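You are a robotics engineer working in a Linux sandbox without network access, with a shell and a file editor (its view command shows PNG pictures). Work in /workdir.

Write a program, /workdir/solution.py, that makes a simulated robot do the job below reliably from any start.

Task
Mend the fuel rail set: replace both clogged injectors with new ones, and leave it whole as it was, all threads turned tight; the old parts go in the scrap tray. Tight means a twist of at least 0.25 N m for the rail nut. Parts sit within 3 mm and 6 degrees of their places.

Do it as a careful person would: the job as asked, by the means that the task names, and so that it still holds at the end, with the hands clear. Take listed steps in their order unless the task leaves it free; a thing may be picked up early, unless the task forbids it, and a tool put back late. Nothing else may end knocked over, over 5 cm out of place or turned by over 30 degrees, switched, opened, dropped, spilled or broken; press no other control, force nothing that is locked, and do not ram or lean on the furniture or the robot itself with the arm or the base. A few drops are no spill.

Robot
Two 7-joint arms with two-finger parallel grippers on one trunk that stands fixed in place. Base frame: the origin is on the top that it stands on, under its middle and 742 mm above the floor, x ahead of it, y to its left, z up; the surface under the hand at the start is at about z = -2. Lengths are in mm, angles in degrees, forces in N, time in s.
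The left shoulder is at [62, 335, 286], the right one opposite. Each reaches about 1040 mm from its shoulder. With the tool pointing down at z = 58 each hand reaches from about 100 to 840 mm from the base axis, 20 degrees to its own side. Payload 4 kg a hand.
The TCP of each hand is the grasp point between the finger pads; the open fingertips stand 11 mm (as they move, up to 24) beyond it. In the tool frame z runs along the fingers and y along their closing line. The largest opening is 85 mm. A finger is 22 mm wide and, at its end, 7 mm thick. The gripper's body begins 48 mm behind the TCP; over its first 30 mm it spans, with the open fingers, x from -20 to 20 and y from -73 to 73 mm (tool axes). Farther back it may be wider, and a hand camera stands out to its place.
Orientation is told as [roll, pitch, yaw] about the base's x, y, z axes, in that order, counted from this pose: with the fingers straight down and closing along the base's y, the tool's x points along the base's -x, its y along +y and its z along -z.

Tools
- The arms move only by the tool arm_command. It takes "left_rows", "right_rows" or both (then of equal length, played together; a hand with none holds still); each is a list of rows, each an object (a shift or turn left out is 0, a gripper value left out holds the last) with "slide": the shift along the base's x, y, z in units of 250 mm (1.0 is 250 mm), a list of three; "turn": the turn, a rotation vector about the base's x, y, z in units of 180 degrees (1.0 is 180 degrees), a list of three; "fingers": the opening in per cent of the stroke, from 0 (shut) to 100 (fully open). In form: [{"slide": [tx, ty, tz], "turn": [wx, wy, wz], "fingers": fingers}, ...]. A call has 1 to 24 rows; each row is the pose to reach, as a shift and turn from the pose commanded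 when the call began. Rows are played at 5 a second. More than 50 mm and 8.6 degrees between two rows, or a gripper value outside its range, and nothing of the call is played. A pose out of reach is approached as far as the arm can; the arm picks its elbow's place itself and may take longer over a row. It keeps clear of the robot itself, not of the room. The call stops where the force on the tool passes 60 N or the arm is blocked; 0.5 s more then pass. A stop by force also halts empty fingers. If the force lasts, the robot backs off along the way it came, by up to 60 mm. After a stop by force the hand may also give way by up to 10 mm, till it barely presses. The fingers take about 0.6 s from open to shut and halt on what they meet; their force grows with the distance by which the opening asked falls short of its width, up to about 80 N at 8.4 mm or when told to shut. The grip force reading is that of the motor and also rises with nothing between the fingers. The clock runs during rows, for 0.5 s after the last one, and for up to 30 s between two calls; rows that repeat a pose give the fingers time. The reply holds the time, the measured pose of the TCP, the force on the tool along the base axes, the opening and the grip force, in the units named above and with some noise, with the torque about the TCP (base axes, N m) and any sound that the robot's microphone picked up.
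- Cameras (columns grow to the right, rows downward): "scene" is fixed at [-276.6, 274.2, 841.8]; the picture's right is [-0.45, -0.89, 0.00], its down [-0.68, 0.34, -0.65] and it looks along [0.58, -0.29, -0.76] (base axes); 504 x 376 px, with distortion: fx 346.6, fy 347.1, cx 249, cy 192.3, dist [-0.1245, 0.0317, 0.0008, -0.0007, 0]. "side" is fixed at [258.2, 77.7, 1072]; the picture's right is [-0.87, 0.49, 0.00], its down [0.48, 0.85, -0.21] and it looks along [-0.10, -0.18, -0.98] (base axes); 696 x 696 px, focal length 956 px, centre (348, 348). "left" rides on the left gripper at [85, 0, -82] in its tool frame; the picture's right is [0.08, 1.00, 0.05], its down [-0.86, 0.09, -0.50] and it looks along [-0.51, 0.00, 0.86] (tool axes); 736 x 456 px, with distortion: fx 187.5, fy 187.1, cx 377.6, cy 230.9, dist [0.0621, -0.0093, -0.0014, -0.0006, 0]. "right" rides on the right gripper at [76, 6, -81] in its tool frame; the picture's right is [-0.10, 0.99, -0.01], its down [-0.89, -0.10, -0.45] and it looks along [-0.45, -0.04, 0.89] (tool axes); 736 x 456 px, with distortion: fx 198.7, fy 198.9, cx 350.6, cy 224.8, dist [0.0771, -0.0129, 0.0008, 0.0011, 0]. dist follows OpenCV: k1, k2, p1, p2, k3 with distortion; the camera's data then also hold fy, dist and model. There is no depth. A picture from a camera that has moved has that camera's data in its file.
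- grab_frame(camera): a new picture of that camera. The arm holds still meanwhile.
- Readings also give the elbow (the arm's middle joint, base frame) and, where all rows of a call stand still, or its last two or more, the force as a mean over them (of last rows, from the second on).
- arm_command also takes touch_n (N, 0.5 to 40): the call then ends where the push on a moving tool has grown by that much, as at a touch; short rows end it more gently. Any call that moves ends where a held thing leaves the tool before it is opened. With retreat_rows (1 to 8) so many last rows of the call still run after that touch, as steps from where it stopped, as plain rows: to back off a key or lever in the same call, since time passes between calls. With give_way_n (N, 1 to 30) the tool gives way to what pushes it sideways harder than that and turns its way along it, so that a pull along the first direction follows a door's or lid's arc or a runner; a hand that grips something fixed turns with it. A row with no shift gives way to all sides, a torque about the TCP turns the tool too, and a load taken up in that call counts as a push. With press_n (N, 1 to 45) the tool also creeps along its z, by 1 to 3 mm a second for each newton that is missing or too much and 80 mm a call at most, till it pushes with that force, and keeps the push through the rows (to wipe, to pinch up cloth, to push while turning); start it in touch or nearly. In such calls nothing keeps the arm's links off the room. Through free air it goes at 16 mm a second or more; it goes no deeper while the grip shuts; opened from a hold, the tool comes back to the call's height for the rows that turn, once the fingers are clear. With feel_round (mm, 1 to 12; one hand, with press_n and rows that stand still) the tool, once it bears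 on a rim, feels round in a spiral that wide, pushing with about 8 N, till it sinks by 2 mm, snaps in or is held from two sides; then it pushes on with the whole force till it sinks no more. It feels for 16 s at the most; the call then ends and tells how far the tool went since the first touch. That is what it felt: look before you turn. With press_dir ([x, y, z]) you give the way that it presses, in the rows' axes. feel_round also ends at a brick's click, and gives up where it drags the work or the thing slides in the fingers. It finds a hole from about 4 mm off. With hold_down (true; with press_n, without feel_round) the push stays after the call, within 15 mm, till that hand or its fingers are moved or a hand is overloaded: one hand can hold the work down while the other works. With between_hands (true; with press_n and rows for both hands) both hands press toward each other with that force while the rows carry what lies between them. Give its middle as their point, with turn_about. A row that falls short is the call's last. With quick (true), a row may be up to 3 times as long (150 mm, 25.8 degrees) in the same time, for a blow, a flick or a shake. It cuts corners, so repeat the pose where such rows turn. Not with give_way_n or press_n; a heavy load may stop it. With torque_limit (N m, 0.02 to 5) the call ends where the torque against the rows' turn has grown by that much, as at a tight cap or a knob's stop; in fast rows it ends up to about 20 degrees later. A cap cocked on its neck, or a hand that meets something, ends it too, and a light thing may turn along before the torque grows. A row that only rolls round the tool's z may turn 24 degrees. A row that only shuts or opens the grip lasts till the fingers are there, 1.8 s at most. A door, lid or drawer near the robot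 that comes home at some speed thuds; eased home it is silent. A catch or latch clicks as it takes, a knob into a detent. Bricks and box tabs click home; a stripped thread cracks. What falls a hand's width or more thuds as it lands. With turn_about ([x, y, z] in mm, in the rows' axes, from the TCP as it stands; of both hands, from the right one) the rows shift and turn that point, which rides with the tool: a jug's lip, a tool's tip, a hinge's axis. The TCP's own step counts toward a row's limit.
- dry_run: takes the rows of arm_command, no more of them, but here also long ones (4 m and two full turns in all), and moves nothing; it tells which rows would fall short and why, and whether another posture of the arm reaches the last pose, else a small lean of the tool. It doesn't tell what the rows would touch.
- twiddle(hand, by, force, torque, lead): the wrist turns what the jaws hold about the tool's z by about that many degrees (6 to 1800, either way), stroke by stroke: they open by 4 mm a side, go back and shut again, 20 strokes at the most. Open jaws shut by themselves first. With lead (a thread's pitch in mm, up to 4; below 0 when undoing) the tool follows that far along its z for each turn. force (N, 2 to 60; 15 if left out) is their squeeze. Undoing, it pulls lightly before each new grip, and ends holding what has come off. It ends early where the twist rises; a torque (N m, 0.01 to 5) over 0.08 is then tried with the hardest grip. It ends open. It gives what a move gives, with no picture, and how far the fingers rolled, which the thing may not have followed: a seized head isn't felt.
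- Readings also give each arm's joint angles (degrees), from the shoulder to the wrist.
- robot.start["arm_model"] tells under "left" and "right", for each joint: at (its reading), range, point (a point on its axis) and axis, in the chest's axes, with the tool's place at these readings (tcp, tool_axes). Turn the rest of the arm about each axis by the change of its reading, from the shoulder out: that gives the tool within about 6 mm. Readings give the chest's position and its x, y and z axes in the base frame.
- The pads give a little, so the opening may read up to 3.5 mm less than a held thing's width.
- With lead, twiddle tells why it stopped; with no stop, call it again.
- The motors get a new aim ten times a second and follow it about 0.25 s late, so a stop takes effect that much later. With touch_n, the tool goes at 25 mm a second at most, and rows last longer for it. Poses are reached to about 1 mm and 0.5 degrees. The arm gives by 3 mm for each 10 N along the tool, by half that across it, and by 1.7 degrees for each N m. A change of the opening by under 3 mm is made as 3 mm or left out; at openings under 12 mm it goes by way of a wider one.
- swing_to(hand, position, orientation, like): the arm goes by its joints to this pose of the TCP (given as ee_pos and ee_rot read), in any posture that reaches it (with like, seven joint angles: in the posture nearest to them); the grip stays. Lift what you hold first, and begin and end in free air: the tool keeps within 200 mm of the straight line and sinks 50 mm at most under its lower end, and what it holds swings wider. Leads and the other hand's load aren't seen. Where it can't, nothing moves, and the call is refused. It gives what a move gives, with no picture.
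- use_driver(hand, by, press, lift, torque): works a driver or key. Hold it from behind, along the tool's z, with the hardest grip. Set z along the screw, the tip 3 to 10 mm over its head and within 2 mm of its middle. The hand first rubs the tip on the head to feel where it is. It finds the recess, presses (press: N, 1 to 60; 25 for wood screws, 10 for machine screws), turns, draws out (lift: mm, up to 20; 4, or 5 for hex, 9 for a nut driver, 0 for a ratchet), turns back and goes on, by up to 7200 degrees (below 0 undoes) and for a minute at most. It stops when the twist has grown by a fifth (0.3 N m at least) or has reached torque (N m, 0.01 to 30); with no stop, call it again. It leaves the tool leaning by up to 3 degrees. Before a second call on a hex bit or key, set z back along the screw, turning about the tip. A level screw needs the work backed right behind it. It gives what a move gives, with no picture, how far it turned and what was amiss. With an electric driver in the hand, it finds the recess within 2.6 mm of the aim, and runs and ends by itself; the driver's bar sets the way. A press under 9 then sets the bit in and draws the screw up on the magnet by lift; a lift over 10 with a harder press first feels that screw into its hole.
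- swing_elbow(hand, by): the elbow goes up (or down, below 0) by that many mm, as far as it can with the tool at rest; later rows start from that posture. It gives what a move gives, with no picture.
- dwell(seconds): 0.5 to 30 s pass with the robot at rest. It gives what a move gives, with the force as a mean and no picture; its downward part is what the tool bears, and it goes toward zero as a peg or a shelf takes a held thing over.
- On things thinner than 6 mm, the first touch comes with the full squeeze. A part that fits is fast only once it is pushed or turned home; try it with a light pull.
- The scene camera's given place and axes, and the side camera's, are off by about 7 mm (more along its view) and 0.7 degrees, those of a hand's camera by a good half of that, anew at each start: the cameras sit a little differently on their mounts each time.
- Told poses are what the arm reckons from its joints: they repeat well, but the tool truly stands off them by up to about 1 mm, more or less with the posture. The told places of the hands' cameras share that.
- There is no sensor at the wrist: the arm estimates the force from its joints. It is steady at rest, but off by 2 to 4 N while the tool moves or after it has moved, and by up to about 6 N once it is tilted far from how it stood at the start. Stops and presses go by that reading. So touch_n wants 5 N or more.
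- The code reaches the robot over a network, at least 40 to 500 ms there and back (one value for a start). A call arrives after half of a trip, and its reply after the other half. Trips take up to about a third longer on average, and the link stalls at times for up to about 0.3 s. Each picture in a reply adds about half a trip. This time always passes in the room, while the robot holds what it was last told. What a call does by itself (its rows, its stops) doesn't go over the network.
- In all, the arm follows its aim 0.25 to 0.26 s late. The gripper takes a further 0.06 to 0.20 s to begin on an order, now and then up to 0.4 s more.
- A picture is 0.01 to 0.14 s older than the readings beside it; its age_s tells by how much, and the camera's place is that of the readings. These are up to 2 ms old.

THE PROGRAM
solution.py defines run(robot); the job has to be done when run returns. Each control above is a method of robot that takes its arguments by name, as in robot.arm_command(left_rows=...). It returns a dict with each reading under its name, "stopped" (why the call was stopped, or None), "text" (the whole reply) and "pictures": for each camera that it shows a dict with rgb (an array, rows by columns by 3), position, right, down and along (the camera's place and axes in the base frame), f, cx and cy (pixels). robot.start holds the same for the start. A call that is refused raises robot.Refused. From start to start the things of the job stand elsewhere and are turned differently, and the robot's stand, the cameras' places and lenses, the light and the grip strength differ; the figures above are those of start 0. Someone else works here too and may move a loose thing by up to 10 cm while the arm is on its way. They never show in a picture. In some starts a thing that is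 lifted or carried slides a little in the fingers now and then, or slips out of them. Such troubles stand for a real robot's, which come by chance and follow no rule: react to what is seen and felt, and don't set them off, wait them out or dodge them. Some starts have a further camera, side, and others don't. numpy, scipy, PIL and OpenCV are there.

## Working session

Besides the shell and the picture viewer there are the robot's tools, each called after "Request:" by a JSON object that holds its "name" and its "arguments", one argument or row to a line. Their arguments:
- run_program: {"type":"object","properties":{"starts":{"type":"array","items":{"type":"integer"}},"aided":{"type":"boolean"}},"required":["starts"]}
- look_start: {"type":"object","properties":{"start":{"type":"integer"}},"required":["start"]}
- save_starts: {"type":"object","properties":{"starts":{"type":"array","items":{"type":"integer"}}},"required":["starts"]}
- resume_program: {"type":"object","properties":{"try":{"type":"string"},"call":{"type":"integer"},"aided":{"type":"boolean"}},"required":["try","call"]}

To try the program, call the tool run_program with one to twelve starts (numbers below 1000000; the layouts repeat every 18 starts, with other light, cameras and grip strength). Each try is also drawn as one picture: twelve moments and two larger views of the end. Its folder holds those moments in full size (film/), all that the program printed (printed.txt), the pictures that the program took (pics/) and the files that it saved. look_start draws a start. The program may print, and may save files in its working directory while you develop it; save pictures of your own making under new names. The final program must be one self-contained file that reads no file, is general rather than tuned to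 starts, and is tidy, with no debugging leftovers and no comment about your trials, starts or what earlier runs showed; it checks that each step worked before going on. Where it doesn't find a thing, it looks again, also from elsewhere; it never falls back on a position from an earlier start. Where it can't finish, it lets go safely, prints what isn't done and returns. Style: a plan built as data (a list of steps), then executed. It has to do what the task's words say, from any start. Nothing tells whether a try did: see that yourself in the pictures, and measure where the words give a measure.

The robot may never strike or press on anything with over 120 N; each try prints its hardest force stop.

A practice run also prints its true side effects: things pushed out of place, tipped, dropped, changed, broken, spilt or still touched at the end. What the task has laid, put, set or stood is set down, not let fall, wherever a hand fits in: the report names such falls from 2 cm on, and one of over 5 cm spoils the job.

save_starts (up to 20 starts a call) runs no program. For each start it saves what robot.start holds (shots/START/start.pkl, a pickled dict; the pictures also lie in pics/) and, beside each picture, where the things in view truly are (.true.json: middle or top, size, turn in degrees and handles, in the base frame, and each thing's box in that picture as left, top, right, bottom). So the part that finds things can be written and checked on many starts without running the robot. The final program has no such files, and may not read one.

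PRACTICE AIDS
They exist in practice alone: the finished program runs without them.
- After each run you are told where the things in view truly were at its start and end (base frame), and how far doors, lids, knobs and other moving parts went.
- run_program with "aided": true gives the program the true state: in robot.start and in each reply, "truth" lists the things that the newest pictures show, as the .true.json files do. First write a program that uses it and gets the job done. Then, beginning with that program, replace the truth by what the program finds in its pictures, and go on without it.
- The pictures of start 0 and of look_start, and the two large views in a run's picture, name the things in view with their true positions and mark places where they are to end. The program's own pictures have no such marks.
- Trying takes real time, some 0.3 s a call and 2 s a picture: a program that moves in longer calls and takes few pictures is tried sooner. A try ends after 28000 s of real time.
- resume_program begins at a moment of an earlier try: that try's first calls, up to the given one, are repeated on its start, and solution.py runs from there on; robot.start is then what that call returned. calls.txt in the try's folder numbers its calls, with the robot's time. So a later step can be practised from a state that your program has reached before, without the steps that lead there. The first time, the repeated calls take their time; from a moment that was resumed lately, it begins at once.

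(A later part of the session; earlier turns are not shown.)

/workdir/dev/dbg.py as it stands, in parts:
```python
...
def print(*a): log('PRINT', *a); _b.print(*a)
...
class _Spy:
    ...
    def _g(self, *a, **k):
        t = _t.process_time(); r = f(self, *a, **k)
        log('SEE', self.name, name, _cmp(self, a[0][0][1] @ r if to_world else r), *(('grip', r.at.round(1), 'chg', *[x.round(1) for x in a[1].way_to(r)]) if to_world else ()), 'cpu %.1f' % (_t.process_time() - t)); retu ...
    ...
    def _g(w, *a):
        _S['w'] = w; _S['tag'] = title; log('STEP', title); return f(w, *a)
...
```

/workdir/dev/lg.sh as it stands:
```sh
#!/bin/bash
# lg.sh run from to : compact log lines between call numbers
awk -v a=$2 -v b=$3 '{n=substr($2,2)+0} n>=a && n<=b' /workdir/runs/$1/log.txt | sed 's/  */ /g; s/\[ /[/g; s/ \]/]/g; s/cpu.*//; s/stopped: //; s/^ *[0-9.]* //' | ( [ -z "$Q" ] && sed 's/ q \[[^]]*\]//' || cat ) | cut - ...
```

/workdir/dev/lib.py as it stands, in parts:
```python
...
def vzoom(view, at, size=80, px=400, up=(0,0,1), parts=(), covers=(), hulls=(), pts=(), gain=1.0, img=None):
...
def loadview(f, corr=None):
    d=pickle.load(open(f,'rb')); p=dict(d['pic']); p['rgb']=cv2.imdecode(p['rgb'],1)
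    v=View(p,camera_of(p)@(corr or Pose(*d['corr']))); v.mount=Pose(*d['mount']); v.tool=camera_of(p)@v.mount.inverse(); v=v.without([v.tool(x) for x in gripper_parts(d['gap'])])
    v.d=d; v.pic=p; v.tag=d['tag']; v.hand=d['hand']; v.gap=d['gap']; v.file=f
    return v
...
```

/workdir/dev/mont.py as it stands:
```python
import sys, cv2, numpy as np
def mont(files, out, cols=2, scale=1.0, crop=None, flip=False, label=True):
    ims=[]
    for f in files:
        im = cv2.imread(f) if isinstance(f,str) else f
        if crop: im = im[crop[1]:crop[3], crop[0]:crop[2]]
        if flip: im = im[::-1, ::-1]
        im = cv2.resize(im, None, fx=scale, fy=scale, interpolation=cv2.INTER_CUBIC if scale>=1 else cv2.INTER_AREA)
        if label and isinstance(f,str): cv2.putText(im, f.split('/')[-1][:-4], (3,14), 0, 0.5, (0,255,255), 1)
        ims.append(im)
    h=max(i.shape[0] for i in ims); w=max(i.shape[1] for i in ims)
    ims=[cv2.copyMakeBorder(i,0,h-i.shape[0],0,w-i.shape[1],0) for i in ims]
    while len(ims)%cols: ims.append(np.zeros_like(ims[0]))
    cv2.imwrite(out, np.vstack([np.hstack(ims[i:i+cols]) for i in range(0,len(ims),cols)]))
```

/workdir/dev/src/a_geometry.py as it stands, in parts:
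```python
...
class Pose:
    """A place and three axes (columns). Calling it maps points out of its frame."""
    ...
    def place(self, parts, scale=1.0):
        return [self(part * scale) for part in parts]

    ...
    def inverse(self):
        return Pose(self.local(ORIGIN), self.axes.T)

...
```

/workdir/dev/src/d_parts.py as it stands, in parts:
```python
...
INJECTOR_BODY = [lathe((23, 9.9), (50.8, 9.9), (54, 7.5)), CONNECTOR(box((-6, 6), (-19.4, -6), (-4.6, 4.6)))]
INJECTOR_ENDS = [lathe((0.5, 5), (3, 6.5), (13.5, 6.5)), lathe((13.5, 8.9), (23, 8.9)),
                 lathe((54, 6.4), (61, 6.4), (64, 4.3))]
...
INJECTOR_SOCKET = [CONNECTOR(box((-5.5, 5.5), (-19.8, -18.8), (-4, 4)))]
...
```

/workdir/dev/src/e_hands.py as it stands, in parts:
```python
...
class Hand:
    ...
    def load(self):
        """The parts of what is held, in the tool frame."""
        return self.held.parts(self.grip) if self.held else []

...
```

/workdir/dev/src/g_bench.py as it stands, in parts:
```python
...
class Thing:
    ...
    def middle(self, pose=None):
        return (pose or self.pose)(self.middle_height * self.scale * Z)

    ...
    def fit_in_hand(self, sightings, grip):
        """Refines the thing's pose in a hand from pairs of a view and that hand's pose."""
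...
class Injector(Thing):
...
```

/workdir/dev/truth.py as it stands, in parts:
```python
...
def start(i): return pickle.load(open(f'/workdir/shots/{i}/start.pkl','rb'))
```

```bash
cd /workdir && Q=1 dev/lg.sh 017_start11 243 293 | grep " L " | sed 's/ F \[[^]]*\]//; s/ g [0-9.]*//' | cut -c1-120 | awk 'NR<8||NR>14'; echo; Q=1 dev/lg.sh 017_start11 0 37 | grep " L " | sed 's/ F \[[^]]*\]//; s/ g [0-9.]*//' | cut -c1-120;  python3 -c "
import pickle
s=pickle.load(open('shots/0/start.pkl','rb'))
for h in ('left','right'): print([j['range'] for j in s['arm_model'][h]['joints']] if 'joints' in s['arm_model'][h] else s['arm_model'][h])
"; grep -h -o "out of reach.*" runs/017*/log.txt | cut -c50-110 | sed 's/row [0-9]*//g' | sort | uniq -c; grep -h " dry " runs/017*/log.txt | cut -c1-260 | head
```

```text
#243 L shift<feel<scrap_injector [185.6 -65. 61.1] [39.9 0.1 150.8] q [60 41 21 133 -96 52 76]
#244 L set_gap<let_go<scrap_injector [185.5 -64.8 61.] [39.9 0.1 150.8] q [60 41 21 133 -96 52 76]
#245 L follow<move<let_go [196. -45. 86.] [39.5 -0.1 150.8] q [58 36 23 133 -88 52 71]
#247 L follow<move<travel [220.8 -2.9 144.] [39.5 -0.1 150.9] q [53 26 28 132 -70 56 60]
#249 L follow<travel<travel [125. 176.9 64.9] [-13.7 -21.5 122.6] q [93 31 21 136 -5 39 -8]
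#252 L follow<travel<travel [124.6 175.9 64.9] [-22.4 12.2 -152.4] q [112 38 48 136 -24 44 -73]
#255 L follow<travel<travel [279.6 479.4 380.1] [-0.6 0. -89.9] q [52 -23 58 100 20 93 -86]
#281 L set_gap<close_on<hand_over [347.6 44.2 449.5] [-13.3 32.9 45.] q [157 -58 52 83 39 94 42]
#291 L follow<travel<travel [281.5 72.8 141.8] [0. 0.3 14.1] q [175 -63 81 122 62 83 48]
#293 L follow<move<settle [281.2 71.5 137.2] [-0.6 -1.9 11.8] q [175 -53 89 123 60 72 54]

#4 L follow<move<travel [366.2 82.5 352.4] [-0.1 0.1 -0.1] q [24 12 -18 85 4 84 137]
#6 L follow<travel<travel [312.3 110.9 372.7] [0.2 0. 158.7] q [34 3 -7 91 0 86 -20]
#7 L follow<travel<travel [280.3 130.2 380.] [0.1 -0.1 -104.9] q [34 -2 -8 95 0 87 -116]
#10 L follow<travel<travel [266.9 130.2 380.] [-0.2 -0.2 97.3] q [38 -3 -6 96 0 87 39]
#11 L follow<travel<travel [259.6 130.4 380.2] [-0.2 0. 15.1] q [41 -4 -4 97 0 87 121]
#14 L follow<travel<travel [332. 350.7 380.1] [-0.1 -0.1 173.7] q [16 -6 18 99 2 87 8]
#15 L follow<travel<travel [279.8 479.4 379.8] [-0.1 0.1 -89.9] q [-4 -8 25 100 4 88 -61]
#29 L follow<travel<travel [278.3 125. 182.3] [-0.1 -0.1 -93.1] q [34 9 -10 123 2 48 -132]
#31 L roll<measure_stud<take_off_nut [279. 125.2 182.2] [0.1 0. 136.6] q [-16 36 -87 121 41 63 -48]
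#32 L follow<move<measure_stud [278.7 125.2 182.2] [0.1 -0.1 136.9] q [-16 36 -86 121 41 63 -48]
#34 L roll<measure_stud<take_off_nut [279.1 125. 181.8] [0. 0.1 6.5] q [-7 67 -112 121 59 95 53]
#35 L follow<move<measure_stud [279. 125. 182.7] [0. 0. 7.] q [-7 67 -112 121 58 95 53]
#37 L set_gap<take_off_nut<run [279. 125. 182.7] [0. 0. 7.] q [-7 67 -112 121 58 95 53]
{'at': [25.67, 12.27, -17.16, 81.02, 3.52, 87.36, 137.5], 'range': [[-175.0, 175.0], [-126.0, 126.0], [-175.0, 175.0], [2.0, 145.0], [-175.0, 175.0], [-117.0, 117.0], [-175.0, 175.0]], 'point': [[60.0, 330.0, -128.3], [62.3, 334.8, 0.0], [105.4, 321.2, 205.6], [141.4, 297.2, 411.6], [290.3, 151.5, 402.0], [368.0, 79.7, 396.9], [367.5, 79.6, 229.4]], 'axis': [[0.0, 0.0, -1.0], [0.4332, 0.9013, 0.0], [0.1915, -0.0921, 0.9772], [0.6737, 0.7363, -0.0627], [0.7349, -0.6765, -0.048], [0.6772, 0.7358, -0.0013], [-0.0023, 0.0003, -1.0]], 'slides': [False, False, False, False, False, False, False], 'tcp': [367.2, 79.6, 87.4], 'tool_axes': [[-1.0, 0.0023, 0.0023], [0.0023, 1.0, 0.0003], [-0.0023, 0.0003, -1.0]]}
{'at': [38.53, 23.24, 73.02, 84.06, -22.01, 88.85, -146.46], 'range': [[-175.0, 175.0], [-126.0, 126.0], [-175.0, 175.0], [2.0, 145.0], [-175.0, 175.0], [-117.0, 117.0], [-175.0, 175.0]], 'point': [[60.0, -330.0, -128.3], [63.3, -334.2, 0.0], [132.3, -287.5, 193.3], [200.4, -230.8, 384.2], [377.3, -341.0, 377.8], [465.7, -399.4, 375.7], [465.6, -399.7, 208.2]], 'axis': [[0.0, 0.0, 1.0], [-0.623, 0.7823, 0.0], [-0.3087, -0.2458, -0.9188], [0.5056, 0.7758, -0.3774], [-0.8333, 0.5525, 0.0195], [0.5526, 0.8335, -0.003], [0.0012, 0.0028, 1.0]], 'slides': [False, False, False, False, False, False, False], 'tcp': [465.4, -400.1, 66.2], 'tool_axes': [[-1.0, 0.0001, 0.0012], [0.0001, 1.0, -0.0028], [-0.0012, -0.0028, -1.0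]]}
     51 ow 1 (: joint 1 at its end (1 is at the should
      8 ow 2 (: joint 1 at its end (1 is at the should
      3 ow 3 (: joint 1 at its end (1 is at the should
      1 ow 3 (: joint 1 at its end (1 is at the should stopped i
      1 ow 4 (: joint 1 at its end (1 is at the should
      3 ow 4 (: joint 1 at its end (1 is at the should stopped i
      3 ow 5 (: joint 1 at its end (1 is at the should stopped i
      1 ow 6 (: joint 1 at its end (1 is at the should stopped i
```

```bash
cd /workdir/dev && cat >> lib.py <<'EOF'
def V(run,n): return loadview(f'/workdir/runs/{run}/v{n:03d}.pkl')
def meta(run): return [(int(f[-7:-4]),pickle.load(open(f,'rb'))) for f in sorted(_g.glob(f'/workdir/runs/{run}/v*.pkl'))]
def runs(p): return [f.split('/')[-1] for f in sorted(_g.glob(f'/workdir/runs/{p}_start*'))]
def sel(p,who='',tag=''): return [V(r,n) for r in runs(p) for n,d in meta(r) if who in d['who'] and tag in (d['tag'] or '')]
def held(v): return v.tool@Pose(*v.d['held'][v.hand][1])
def scale(v): return v.d['bench'][1]
def frame(v): return Pose(*v.d['bench'][0])
def label(im,v,t=''): cv2.putText(im,v.file.split('/')[-2].replace('_start',' s')+' '+v.file[-7:-4]+' '+t,(3,13),0,.45,(0,255,255)); return im
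EOF
cat > t5.py <<'EOF'
from lib import *
ims=[]
for r,n in (('017_start13',30),('017_start11',35),('017_start0',34),('017_start2',34)):
    v=V(r,n); print(v.d['who']); s=scale(v); P=held(v); I=Injector(P,s); Q=v.tool@I.fit_in_hand([(v,v.tool)],v.tool.inverse()@P)
    ims+=[label(vzoom(v,I.middle(),70,400,up=P.axes[:,2],gain=1.3),v),vzoom(v,I.middle(),70,400,up=P.axes[:,2],parts=Q.place(INJECTOR_BODY,s),covers=Q.place(INJECTOR_ENDS+INJECTOR_SOCKET,s),hulls=Q.place(INJECTOR_ENDS,s),gain=1.3)]
mont(ims,'../v/a.jpg',4)
EOF
python3 t5.py; grep -h -m1 "stopped" ../runs/017_start0/calls.txt | cut -c1-400
```

```text
look<check_grip<fit_new_injector
look<check_grip<fit_new_injector
look<check_grip<fit_new_injector
look<check_grip<fit_new_injector
```

View /workdir/v/a.jpg

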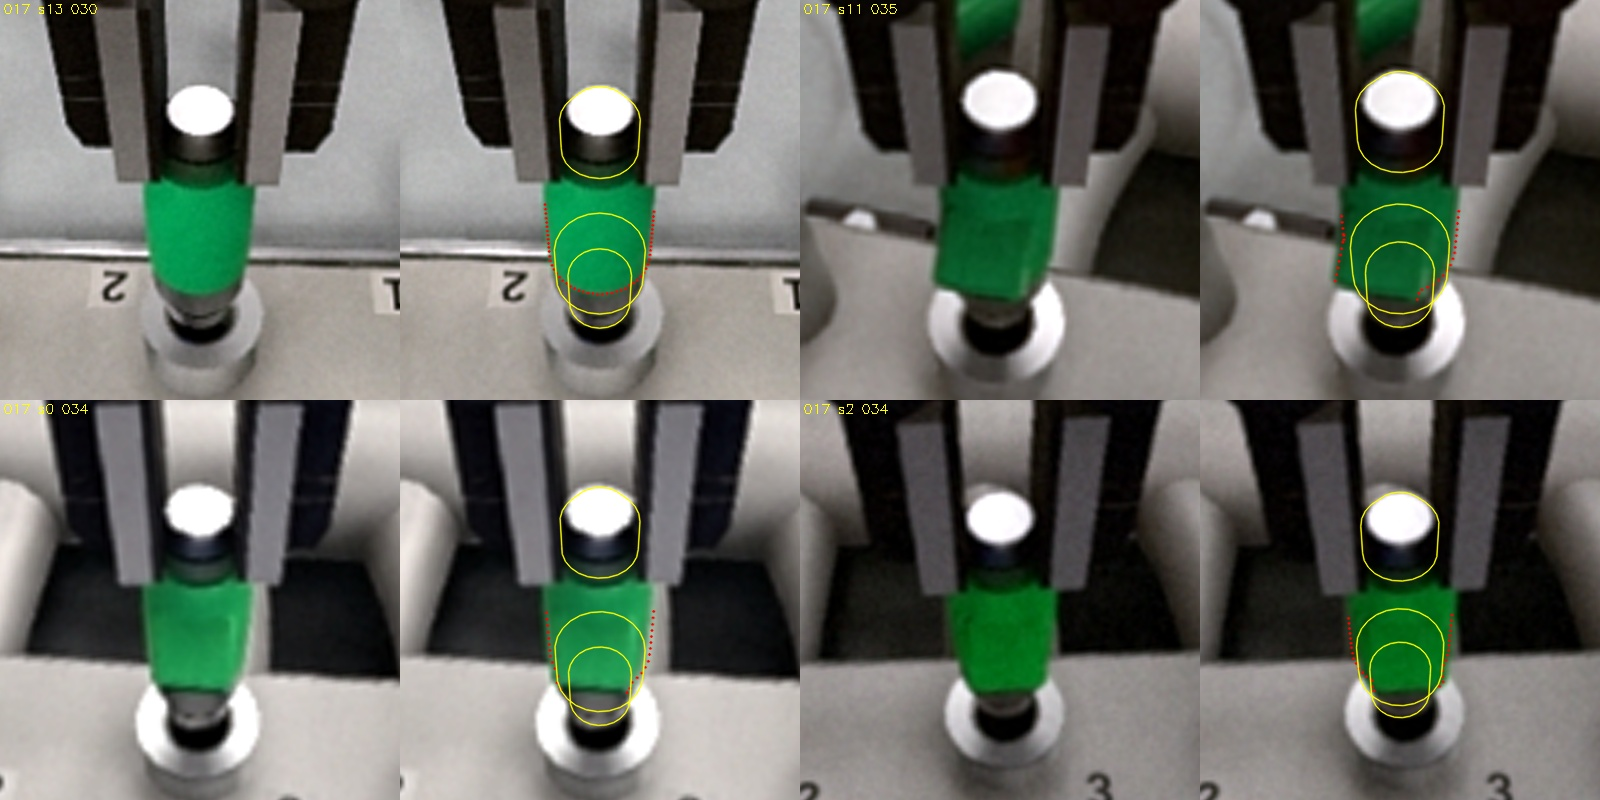

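```bash
cd /workdir/dev && wc -l src/*.py dbg.py mock*.py lib.py && cat src/a_geometry.py src/b_robot_model.py
```

```text
  158 src/a_geometry.py
   68 src/b_robot_model.py
  267 src/c_views.py
   40 src/d_parts.py
  287 src/e_hands.py
  245 src/f_finding.py
  193 src/g_bench.py
  242 src/h_worker.py
  267 src/i_steps.py
   64 dbg.py
   85 mock.py
    5 mock_extra.py
   69 lib.py
 1990 total
"""Mends the fuel rail set: nuts and rail off, clogged injectors out, new ones in, rail and nuts back on.

Lengths are in mm and angles in degrees. Part sizes are nominal; the set's own scale is measured.
"""
import copy
import functools
import itertools
from dataclasses import dataclass

import cv2
import numpy as np
from scipy.ndimage import map_coordinates
from scipy.optimize import least_squares
from scipy.spatial import ConvexHull
from scipy.spatial.transform import Rotation

# ---------------------------------------------------------------- geometry

X, Y, Z = np.eye(3)
ORIGIN = np.zeros(3)
DOWN = np.diag([-1.0, 1.0, -1.0])


class Trouble(Exception):
    """A step has not worked."""


def norm(v):
    return np.linalg.norm(v, axis=-1)


def unit(v):
    return np.asarray(v, float) / np.maximum(norm(v), 1e-12)[..., None]


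def turn(vector):
    """The rotation by a rotation vector in degrees."""
    return cv2.Rodrigues(np.radians(np.asarray(vector, float)))[0]


def turn_vector(axes):
    return Rotation.from_matrix(axes).as_rotvec(degrees=True)


def heading(v):
    return np.degrees(np.arctan2(v[1], v[0]))


def angle_between(a, b):
    return np.degrees(np.arccos(np.clip(unit(a) @ unit(b), -1, 1)))


def wrap(angle):
    return (angle + 180) % 360 - 180


def axes_from(z, x):
    """Axes with this z, and with x as near to the given one as can be."""
    z = unit(z)
    x = unit(x - z * (x @ z))
    return np.column_stack([x, np.cross(z, x), z])


@dataclass(frozen=True, eq=False)
class Pose:
    """A place and three axes (columns). Calling it maps points out of its frame."""
    at: np.ndarray
    axes: np.ndarray

    def __call__(self, points):
        return np.asarray(points, float) @ self.axes.T + self.at

    def __matmul__(self, other):
        return Pose(self(other.at), self.axes @ other.axes)

    def place(self, parts, scale=1.0):
        return [self(part * scale) for part in parts]

    def local(self, points):
        return (np.asarray(points, float) - self.at) @ self.axes

    def inverse(self):
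        return Pose(self.local(ORIGIN), self.axes.T)

    def moved(self, shift):
        return Pose(self.at + shift, self.axes)

    def turned(self, vector):
        return Pose(self.at, turn(vector) @ self.axes)

    def backed(self, distance):
        """Drawn back along its own z."""
        return self.moved(-distance * self.axes[:, 2])

    def way_to(self, other):
        """The shift and the rotation vector that lead to another pose."""
        return other.at - self.at, turn_vector(other.axes @ self.axes.T)

    def nudged(self, change):
        """Shifted by change[:3] and turned by change[3:6], both in its own axes."""
        return Pose(self(change[:3]), self.axes @ turn(change[3:6]))


def upright(at, yaw=0.0):
    return Pose(np.asarray(at, float), turn(Z * yaw))


def from_above(at, facing):
    """The pose of a tool that points down, with its camera toward this heading."""
    return Pose(np.asarray(at, float), axes_from(-Z, turn(Z * facing) @ X))


def box(xs, ys, zs):
    return np.array(list(itertools.product(xs, ys, zs)), float)


def lathe(*rings, sides=24):
    """The vertices of rings (z, radius) round the z axis."""
    a = np.arange(sides) * 2 * np.pi / sides
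    return np.vstack([np.column_stack([r * np.cos(a), r * np.sin(a), np.full(sides, z)]) for z, r in rings])


def rod(start, end, radius):
    along = np.subtract(end, start, dtype=float)
    pose = Pose(np.asarray(start, float), axes_from(along, np.eye(3)[abs(along).argmin()]))
    return pose(lathe((0, radius), (norm(along), radius), sides=12))


def wireframe(parts, spacing):
    """Points along the edges and face diagonals of convex parts."""
    points = []
    for part in parts:
        edges = {edge for face in ConvexHull(part).simplices for edge in itertools.combinations(sorted(face), 2)}
        points += [part] + [np.linspace(part[a], part[b], int(norm(part[a] - part[b]) / spacing) + 2)[1:-1]
                            for a, b in edges]
    return np.vstack(points)


class Solid:
    """Convex parts, given by their vertices, to which distances can be measured."""

    def __init__(self, parts):
        self.parts = list(parts)
        self.faces = [np.unique(ConvexHull(part).equations.round(5), axis=0) for part in self.parts]
        self.lows, self.highs = (np.array([bound(part, axis=0) for part in self.parts]) for bound in (np.min, np.max))

    def clearance(self, points, enough=60.0):
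        """The least distance of the points, negative inside; off edges and corners it errs on the short side."""
        points = np.ascontiguousarray(points.T)
        apart = np.maximum(self.lows - points.max(1), points.min(1) - self.highs).max(1)
        for k in np.argsort(apart):
            if apart[k] >= enough:
                break
            outside = np.maximum(self.lows[k, :, None] - points, points - self.highs[k, :, None]).max(0)
            near = outside < enough
            beyond = (self.faces[k][:, :3] @ points[:, near] + self.faces[k][:, 3:]).max(0)
            enough = np.maximum(beyond, outside[near]).min(initial=enough)
        return float(enough)
# ---------------------------------------------------------------- the robot's shape

OPEN = 85.3
SHOULDER = np.array([60.0, 330.0, 285.6])
UPPER_ARM, FOREARM, HAND_LENGTH = 420.8, 314.4, 309.5
JOINTS_EASY = np.array([(-120, 120), (-60, 90), (-1, 1), (25, 134), (-100, 100), (28, 100), (-110, 110)])
JOINTS_POSSIBLE = np.array([(-165, 165), (-110, 120), (-2, 2), (10, 142), (-150, 150), (12, 113), (-150, 150)])
JOINT_LEVERS = np.array([1, 1, 0, 0.8, 0.5, 0.6, 0.25])
WRIST_PARTS = [lathe((-135, 40), (-350, 50), sides=12), box((30, 74), (-47, 47), (-170, -133)),
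               box((30, 115), (-24, 24), (-128, -68))]
STAND_PARTS = ([lathe((-15, 60), (135, 60)), box((-115, 0), (-36, 36), (85, 135)), rod((-20, 0, 100), (-100, 0, 750), 32)]
               + [part + SHOULDER * (1, side, 0) for side in (-1, 1)
                  for part in (box((-52, 52), (-52, 52), (-15, 6)), lathe((0, 48), (200, 48), (250, 58), (335, 58)))])


def fingertip(gap):
    """How far the fingertips stand beyond the TCP at this opening."""
    return np.sqrt(57.15 ** 2 - (gap / 2 - 5.4) ** 2) - 32.3


def gripper_parts(gap):
    """The gripper as convex parts in the tool frame."""
    h, t = gap / 2, fingertip(gap)
    knuckle = box((-13.5, 13.5), (h + 21, h + 31), (t - 55, t - 46))
    hinge = box((-19.5, 19.5), (h + 1, h + 13), (t - 50, t - 39))
    finger = [box((-11, 11), (h, h + 7), (t - 38, t)),
              box((-7.5, 7.5), (h + 6, h + 14), (t - 42, t - 5)),
              np.vstack([knuckle, hinge * (0.7, 1, 1)]),
              np.vstack([knuckle, box((-13.5, 13.5), (50, 63 + h / 8), (-68 - h / 2, -60 - h / 2))]),
              np.vstack([hinge, box((-19.5, 19.5), (7, 19), (-83, -72))])]
    return finger + [part * (1, -1, 1) for part in finger] + [lathe((-60, 30), (-75, 40), (-135, 40), sides=12)]


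@functools.lru_cache(maxsize=None)
def hand_points(gap):
    """Points all over the gripper, its camera and the wrist, in the tool frame."""
    return np.vstack([wireframe(gripper_parts(gap), 12), wireframe(WRIST_PARTS, 30)])


def joints_for(side, tool):
    """The joint angles that give a tool pose with the elbow up (side: 1 left, -1 right)."""
    wrist = tool.backed(HAND_LENGTH).at - SHOULDER * (1, side, 1)
    bend = np.arccos(np.clip((wrist @ wrist - UPPER_ARM ** 2 - FOREARM ** 2) / (2 * UPPER_ARM * FOREARM), -1, 1))
    lean = np.arctan2(norm(wrist[:2]), wrist[2]) - np.arctan2(FOREARM * np.sin(bend), UPPER_ARM + FOREARM * np.cos(bend))
    m = (turn(Z * heading(wrist)) @ turn(Y * np.degrees(lean + bend))).T @ tool.axes * (-1, -1, 1)
    rest = [lean, 0, bend, side * np.arctan2(m[1, 2], m[0, 2]), np.arccos(np.clip(m[2, 2], -1, 1)),
            side * np.arctan2(m[2, 1], -m[2, 0])]
    return np.array([-side * heading(wrist), *np.degrees(rest)])


def tool_for(side, joints):
    """The inverse of joints_for."""
    upper = turn(Z * -side * joints[0]) @ turn(Y * joints[1])
    fore = upper @ turn(Y * joints[3])
    axes = fore @ turn(Z * side * joints[4]) @ turn(Y * joints[5]) @ turn(Z * (side * joints[6] + 180))
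    wrist = SHOULDER * (1, side, 1) + UPPER_ARM * upper[:, 2] + FOREARM * fore[:, 2]
    return Pose(wrist + HAND_LENGTH * axes[:, 2], axes)


def elbow_for(side, tool):
    joints = joints_for(side, tool)
    return SHOULDER * (1, side, 1) + turn(Z * -side * joints[0]) @ turn(Y * joints[1]) @ (UPPER_ARM * Z)


def strain(side, tool):
    """0 for an easy posture, 1 more for each joint that is close to its end, infinite out of reach."""
    shares = ((joints_for(side, tool)[:, None] - JOINTS_EASY) / (JOINTS_POSSIBLE - JOINTS_EASY)).max(1).clip(0)
    return np.inf if shares.max() > 1 else float(shares @ shares)
```

```bash
cd /workdir/dev && cat src/c_views.py src/d_parts.py
```

```text
# ---------------------------------------------------------------- pictures

# A tint is a linear mix of r, g and b; a pixel has it where the mix passes a share of its brightness.
TINTS = {"green": ((-0.75, 1, -0.25), 0.5), "blue": ((-0.7, -0.3, 1), 0.5), "red": ((1, -0.8, -0.2), 0.9),
         "dark": ((-1 / 3, -1 / 3, -1 / 3), 0.0), "light": ((1 / 3, 1 / 3, 1 / 3), 0.0)}


def sample(image, pixels):
    """The image's values at these pixels, zero outside it."""
    return map_coordinates(image, [pixels[..., 1], pixels[..., 0]], order=1, output=np.float32)


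def paint(canvas, pixels, value=1):
    """Fills the convex hull of the pixels."""
    if len(pixels) > 2:
        cv2.fillConvexPoly(canvas, cv2.convexHull(np.round(pixels * 8).astype(np.int32)), value, shift=3)
    return canvas


def camera_of(picture):
    return Pose(np.array(picture["position"], float),
                Rotation.from_matrix(np.column_stack([picture[k] for k in ("right", "down", "along")])).as_matrix())


class View:
    """A white-balanced picture with its camera. `clear` is 1 where no gripper is in the way."""

    def __init__(self, picture, camera):
        self.camera, self.tool = camera, None
        self.focal = np.array([picture["f"], picture.get("fy", picture["f"])])
        self.centre = np.array([picture["cx"], picture["cy"]])
        self.dist = np.array(picture.get("dist", np.zeros(5)), float)
        rgb = np.asarray(picture["rgb"], np.float32)
        some = rgb[::4, ::4].reshape(-1, 3) + 1
        some = some[some.mean(1) > np.percentile(some.mean(1), 30)]
        some = some / some.mean(1, keepdims=True)
        greyish = some[np.ptp(some, axis=1) <= np.percentile(np.ptp(some, axis=1), 60)]
        self.rgb = rgb / np.median(greyish, axis=0)
        self.clear = np.ones(rgb.shape[:2], np.uint8)
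        self.tints, self.masks = {}, {}

    def project(self, points):
        """The pixels of points; those far outside the lens's field are put well outside the picture."""
        c = self.camera.local(points)
        depth = np.maximum(c[..., 2], np.hypot(c[..., 0], c[..., 1]) / 12 + 1e-9)
        x, y = c[..., 0] / depth, c[..., 1] / depth
        k1, k2, p1, p2, k3 = self.dist
        r = x * x + y * y
        s = np.minimum(r, 5.0)
        gain = 1 + s * (k1 + s * (k2 + s * k3))
        bent = [x * gain + 2 * p1 * x * y + p2 * (r + 2 * x * x), y * gain + p1 * (r + 2 * y * y) + 2 * p2 * x * y]
        return np.stack(bent, -1) * self.focal + self.centre

    def rays(self, pixels):
        flat = ((np.asarray(pixels, float) - self.centre) / self.focal).reshape(-1, 1, 2)
        flat = cv2.undistortPoints(flat, np.eye(3), self.dist)[:, 0]
        rays = unit(np.column_stack([flat, np.ones(len(flat))])) @ self.camera.axes.T
        return rays.reshape(np.shape(pixels)[:-1] + (3,))

    def hit(self, pixels, height):
        """Where the pixels' rays meet a level plane."""
        rays = self.rays(pixels)
        return self.camera.at + rays * ((height - self.camera.at[2]) / np.minimum(rays[..., 2:], -1e-3))

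    def pixel_size(self, point):
        """About how many mm a pixel spans at this point."""
        return max(self.camera.local(point)[2], 1.0) / self.focal[0]

    def shows(self, points):
        return sample(self.clear, self.project(np.atleast_2d(points))) > 0.99

    def without(self, parts):
        """The same view, with what these parts cover left out."""
        covered = np.zeros_like(self.clear)
        for part in parts:
            points = wireframe([part], 40) if np.ptp(part, axis=0).max() > 150 else part
            paint(covered, self.project(points[unit(self.camera.local(points))[:, 2] > 0.2]))
        view = copy.copy(self)
        view.clear = self.clear * (cv2.dilate(covered, np.ones((3, 3), np.uint8)) == 0)
        return view

    def seen_from(self, frame):
        """The same view, with its camera given in another frame."""
        view = copy.copy(self)
        view.camera = frame.inverse() @ self.camera
        return view

    def tint(self, name):
        if name not in self.tints:
            self.tints[name] = cv2.GaussianBlur(self.rgb @ np.float32(TINTS[name][0]), (0, 0), 0.6)
        return self.tints[name]

    def mask(self, name):
        if name not in self.masks:
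            self.masks[name] = self.tint(name) > 4 + TINTS[name][1] * self.tint("light")
        return self.masks[name] & self.clear


class Chart:
    """A grid of points on a level plane, on which several views can be compared."""

    def __init__(self, xs, ys, height, step):
        self.step = step
        self.points = np.stack(np.meshgrid(np.arange(*xs, step), np.arange(*ys, step), [height], indexing="ij"), -1)[:, :, 0]

    @classmethod
    def around(cls, point, reach, step):
        return cls((point[0] - reach, point[0] + reach), (point[1] - reach, point[1] + reach), point[2], step)

    def votes(self, views, mask_of):
        """For each point, the share of the views showing it whose mask holds there."""
        hits, seen = 0.0, 0.0
        for view in views:
            pixels = view.project(self.points)
            hits, seen = hits + sample(mask_of(view), pixels), seen + sample(view.clear, pixels)
        return hits / np.maximum(seen, 1)

    def patches(self, mask, least, most=np.inf):
        """The points of each connected patch with an area (mm2) between the bounds, the largest first."""
        count, labels, stats, _ = cv2.connectedComponentsWithStats(mask.astype(np.uint8))
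        areas = stats[:, cv2.CC_STAT_AREA] * self.step ** 2
        return [self.points[labels == k] for k in np.argsort(-areas) if k and least <= areas[k] <= most]


def contrast(views, places, pale, dark):
    """For each place, how much lighter (as a logarithm) the views show it at the pale offsets than at the dark ones."""
    total, count = 0.0, 0.5
    for view in views:
        light, means, weight = np.log(view.tint("light") + 10) * view.clear, [], 1.0
        for offsets in (pale, dark):
            pixels = view.project(places[:, None] + offsets)
            seen = sample(view.clear, pixels).mean(1)
            means.append(sample(light, pixels).mean(1) / np.maximum(seen, 1e-3))
            weight = weight * seen
        total, count = total + weight * (means[0] - means[1]), count + weight
    return total / count


def rectangle(points):
    """The smallest level rectangle round points: its pose, with x along its longer side, and its size."""
    centre, size, yaw = cv2.minAreaRect(np.float32(points[:, :2]))
    return upright((*centre, points[0, 2]), yaw + 90 * (size[1] > size[0])), sorted(size, reverse=True)


def hidden(points, eye, cover):
    """Which points a convex part hides from an eye."""
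    faces = ConvexHull(cover).equations
    at_eye, at_points = faces[:, :3] @ eye + faces[:, 3], points @ faces[:, :3].T + faces[:, 3]
    crossings = at_eye / (at_eye - at_points + 1e-12)
    enters = np.where(at_eye > at_points, crossings, 0).max(1)
    leaves = np.where(at_eye > at_points, np.inf, crossings).min(1)
    return (enters < leaves) & (enters < 1 - 1 / norm(points - eye))


def outline(view, parts, covers=()):
    """Points along the outline of convex parts: weights over their vertices, and outward normals.

    Stretches within another part, or behind one of the covers, are left out.
    """
    def polygon(vertices):
        pixels = view.project(vertices)
        order = cv2.convexHull(pixels.astype(np.float32), returnPoints=False)[:, 0]
        sides = pixels[np.roll(order, -1)] - pixels[order]
        normals = unit(sides[:, ::-1] * (1, -1))
        return order, norm(sides), normals, (normals * pixels[order]).sum(1)

    vertices = np.vstack(parts)
    polygons = [polygon(part) for part in parts]
    weights, normals, owners, first = [], [], [], 0
    for k, (order, lengths, outward, _) in enumerate(polygons):
        ends = np.cumsum(lengths)
        along = np.linspace(0, ends[-1], int(np.clip(ends[-1] / 1.5, 16, 240)), endpoint=False) + 1e-6
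        side = np.minimum(np.searchsorted(ends, along), len(order) - 1)
        rest = (ends[side] - along) / np.maximum(lengths[side], 1e-9)
        weight = np.zeros((len(along), len(vertices)))
        weight[np.arange(len(along)), first + order[side]] = rest
        weight[np.arange(len(along)), first + np.roll(order, -1)[side]] += 1 - rest
        weights.append(weight)
        normals.append(outward[side])
        owners.append(np.full(len(along), k))
        first += len(parts[k])
    weights, normals, owners = np.vstack(weights), np.vstack(normals), np.concatenate(owners)
    points = weights @ vertices
    pixels = view.project(points)
    keep = (sample(view.clear, pixels + normals) > 0.99) & (sample(view.clear, pixels - normals) > 0.99)
    for k, (_, _, outward, offsets) in enumerate(polygons):
        keep &= (owners == k) | (((pixels + normals) @ outward.T - offsets).max(1) > 0.7)
    for cover in covers:
        keep &= ~hidden(points, view.camera.at, cover)
    return weights[keep], normals[keep]


def falls(view, tint, pixels, normals):
    """By how much a tint falls along the normals; "any" takes any change of colour, "line" a dark line."""
    def at(name, offset):
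        return sample(view.tint(name), pixels + offset * normals)

    if tint == "line":
        return np.minimum(at("light", -1.8), at("light", 1.8)) - at("light", 0)
    if tint == "any":
        return np.sqrt(sum((at(name, -0.8) - at(name, 0.8)) ** 2 for name in ("light", "blue", "red")))
    return at(tint, -0.8) - at(tint, 0.8)


def find_edges(view, tint, pixels, normals, reach):
    """Where the tint falls most steeply along each normal, within reach pixels, and by how much."""
    steps = np.arange(-reach, reach + 0.01, 0.25)
    fall = falls(view, tint, pixels[:, None] + normals[:, None] * steps[:, None], normals[:, None])
    peak = (fall * (1 - 0.3 * (steps / reach) ** 2)).argmax(1)
    strength = fall[np.arange(len(peak)), peak]
    weight = np.clip(fall - 0.6 * strength[:, None], 1e-9, None) * (abs(steps - steps[peak][:, None]) < 1.6)
    return pixels + normals * ((weight * steps).sum(1) / weight.sum(1))[:, None], strength


def align(views, shape, spreads, reaches=(6, 4, 3, 2.5, 2.5)):
    """Fits a shape's outlines to the edges in the views.

    shape(x) lists (tint, parts, covers); each x is expected within its spread of zero.
    Returns x and, for each outline, the share of it that then lies on an edge.
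    """
    spreads = np.array(spreads, float)
    x = np.zeros(len(spreads))
    shares = np.zeros(len(shape(x)))
    for reach in reaches:
        shapes = [shape(x)] + [shape(x + step) for step in np.diag(spreads * 1e-3)]
        slopes, misses, strengths, owners = [], [], [], []
        for (k, (tint, parts, covers)), view in itertools.product(enumerate(shapes[0]), views):
            weights, normals = outline(view, parts, covers)
            if len(weights) < 4:
                continue
            pixels = view.project(weights @ np.array([np.vstack(version[k][1]) for version in shapes]))
            edges, strength = find_edges(view, tint, pixels[0], normals, reach)
            slopes.append(((pixels[1:] - pixels[0]) * normals).sum(2).T * 1e3)
            misses.append(((edges - pixels[0]) * normals).sum(1))
            strengths.append(np.clip(strength / max(np.percentile(strength, 60), 8.0), 0, 1))
            owners += [k] * len(weights)
        if not slopes:
            break
        slopes, misses, strengths = np.vstack(slopes), np.concatenate(misses), np.concatenate(strengths)
        change = np.zeros(len(x))
        for slack in np.geomspace(reach / 2, reach / 6, 5):
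            weighted = slopes.T * strengths ** 2 / (1 + ((misses - slopes @ change) / slack) ** 2)
            change = np.linalg.solve(weighted @ slopes + np.eye(len(x)), weighted @ misses - x / spreads)
        x = x + change * spreads
        on_edge = (abs(misses - slopes @ change) < 1.0) & (strengths > 0.35)
        shares = np.bincount(owners, on_edge, len(shares)) / np.maximum(np.bincount(owners, None, len(shares)), 1)
    return x, shares


def overlap(views, tint, parts, covers=()):
    """How well the parts cover the patch of a tint where they are, from 0 to 1."""
    middle, both, either = np.vstack(parts).mean(0), 0, 1
    for view in views:
        pixels = view.project(np.vstack(parts))
        span = 1.4 * np.ptp(pixels, axis=0).max()
        corner = (pixels.min(0) + pixels.max(0) - span) / 2
        grid = corner + np.dstack(np.meshgrid(np.arange(96), np.arange(96))) * span / 96
        drawn = np.zeros((96, 96), np.uint8)
        for part in parts:
            paint(drawn, (view.project(part) - corner) * 96 / span)
        for cover in covers:
            if norm(cover.mean(0) - view.camera.at) < norm(middle - view.camera.at):
                paint(drawn, (view.project(cover) - corner) * 96 / span, 2)
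        counted = (drawn < 2) & (sample(view.clear, grid) > 0.99)
        seen = sample(view.mask(tint), grid)[counted] > 0.5
        both, either = both + np.sum(seen & (drawn[counted] > 0)), either + np.sum(seen | (drawn[counted] > 0))
    return both / either
# ---------------------------------------------------------------- the parts' shapes

# The manifold's frame: on the table between the studs, x along the row, y toward the plenum.
SEATS, STUDS = (-108, -36, 36, 108), (-158, 158)
SEAT_HEIGHT, RAIL_HEIGHT, NUT_HEIGHT, STUD_TOP = 45.4, 100.0, 131.0, 143.0
MANIFOLD = ([box((-176, 176), (-25, 25), (0, 42)), rod((-130, 103, 38), (125, 103, 38), 27),
             box((124, 130), (75, 131), (0, 68))]
            + [rod((x, 0, 43), (x, 0, 58), 14) for x in SEATS]
            + [rod((x, 26, 24), (x, 84, 40), 15) for x in SEATS]
            + [part + (x, 0, 0) for x in STUDS for part in (
                box((-20, 20), (-50, 50), (0, 4)), box((-6, 6), (-45, 45), (4, 8)),
                rod((0, 0, 43), (0, 0, 126), 10), rod((0, 0, 126), (0, 0, STUD_TOP), 3))])

# The rail, from the middle of its cups' rims.
RAIL_TUBE = box((-130, 130), (-11, 11), (13, 31))
RAIL_EARS = [part for x in STUDS for part in (box((0.82 * x, x), (-8, 8), (26, 31)),
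                                              lathe((26, 11), (31, 11)) + (x, 0, 0))]
RAIL_CUPS = [lathe((0, 10), (13, 10)) + (x, 0, 0) for x in SEATS]
RAIL_VALVE = lathe((31, 6), (46, 6))
RAIL = [RAIL_TUBE, *RAIL_EARS, *RAIL_CUPS, RAIL_VALVE]

# A nut, from its underside.
NUT, NUT_RIM, NUT_HOLE = lathe((0, 12.5), (15, 12.5)), lathe((15, 11.8)), lathe((15, 4.1))

# An injector, from the tip of its nozzle, with the connector toward -y.
CONNECTOR = Pose(46.0 * Z, turn(X * 23.5))
INJECTOR_BODY = [lathe((23, 9.9), (50.8, 9.9), (54, 7.5)), CONNECTOR(box((-6, 6), (-19.4, -6), (-4.6, 4.6)))]
INJECTOR_ENDS = [lathe((0.5, 5), (3, 6.5), (13.5, 6.5)), lathe((13.5, 8.9), (23, 8.9)),
                 lathe((54, 6.4), (61, 6.4), (64, 4.3))]
INJECTOR_RINGS = [lathe((7.8, 6.8)), lathe((59.5, 6.7))]
INJECTOR_SOCKET = [CONNECTOR(box((-5.5, 5.5), (-19.8, -18.8), (-4, 4)))]
INJECTOR = INJECTOR_BODY + INJECTOR_ENDS
BODY_MIDDLE = 39.0

# The spares holder, from the table under its middle.
HOLDER = [box((-24, 24), (-59, 59), (0, 4))] + [lathe((4, 14), (21, 14)) + (0, y, 0) for y in (-32, 32)]

# The leaflet's stand, from the middle of its front edge; x runs from -1 to 1 over its width.
LEAFLET = np.vstack([box((-1, 1), (-8, 215), (0,)), box((-1, 1), (150, 215), (297,))])
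LEAFLET_LEAN, LEAFLET_WIDTH = 28.0, 430.0
```

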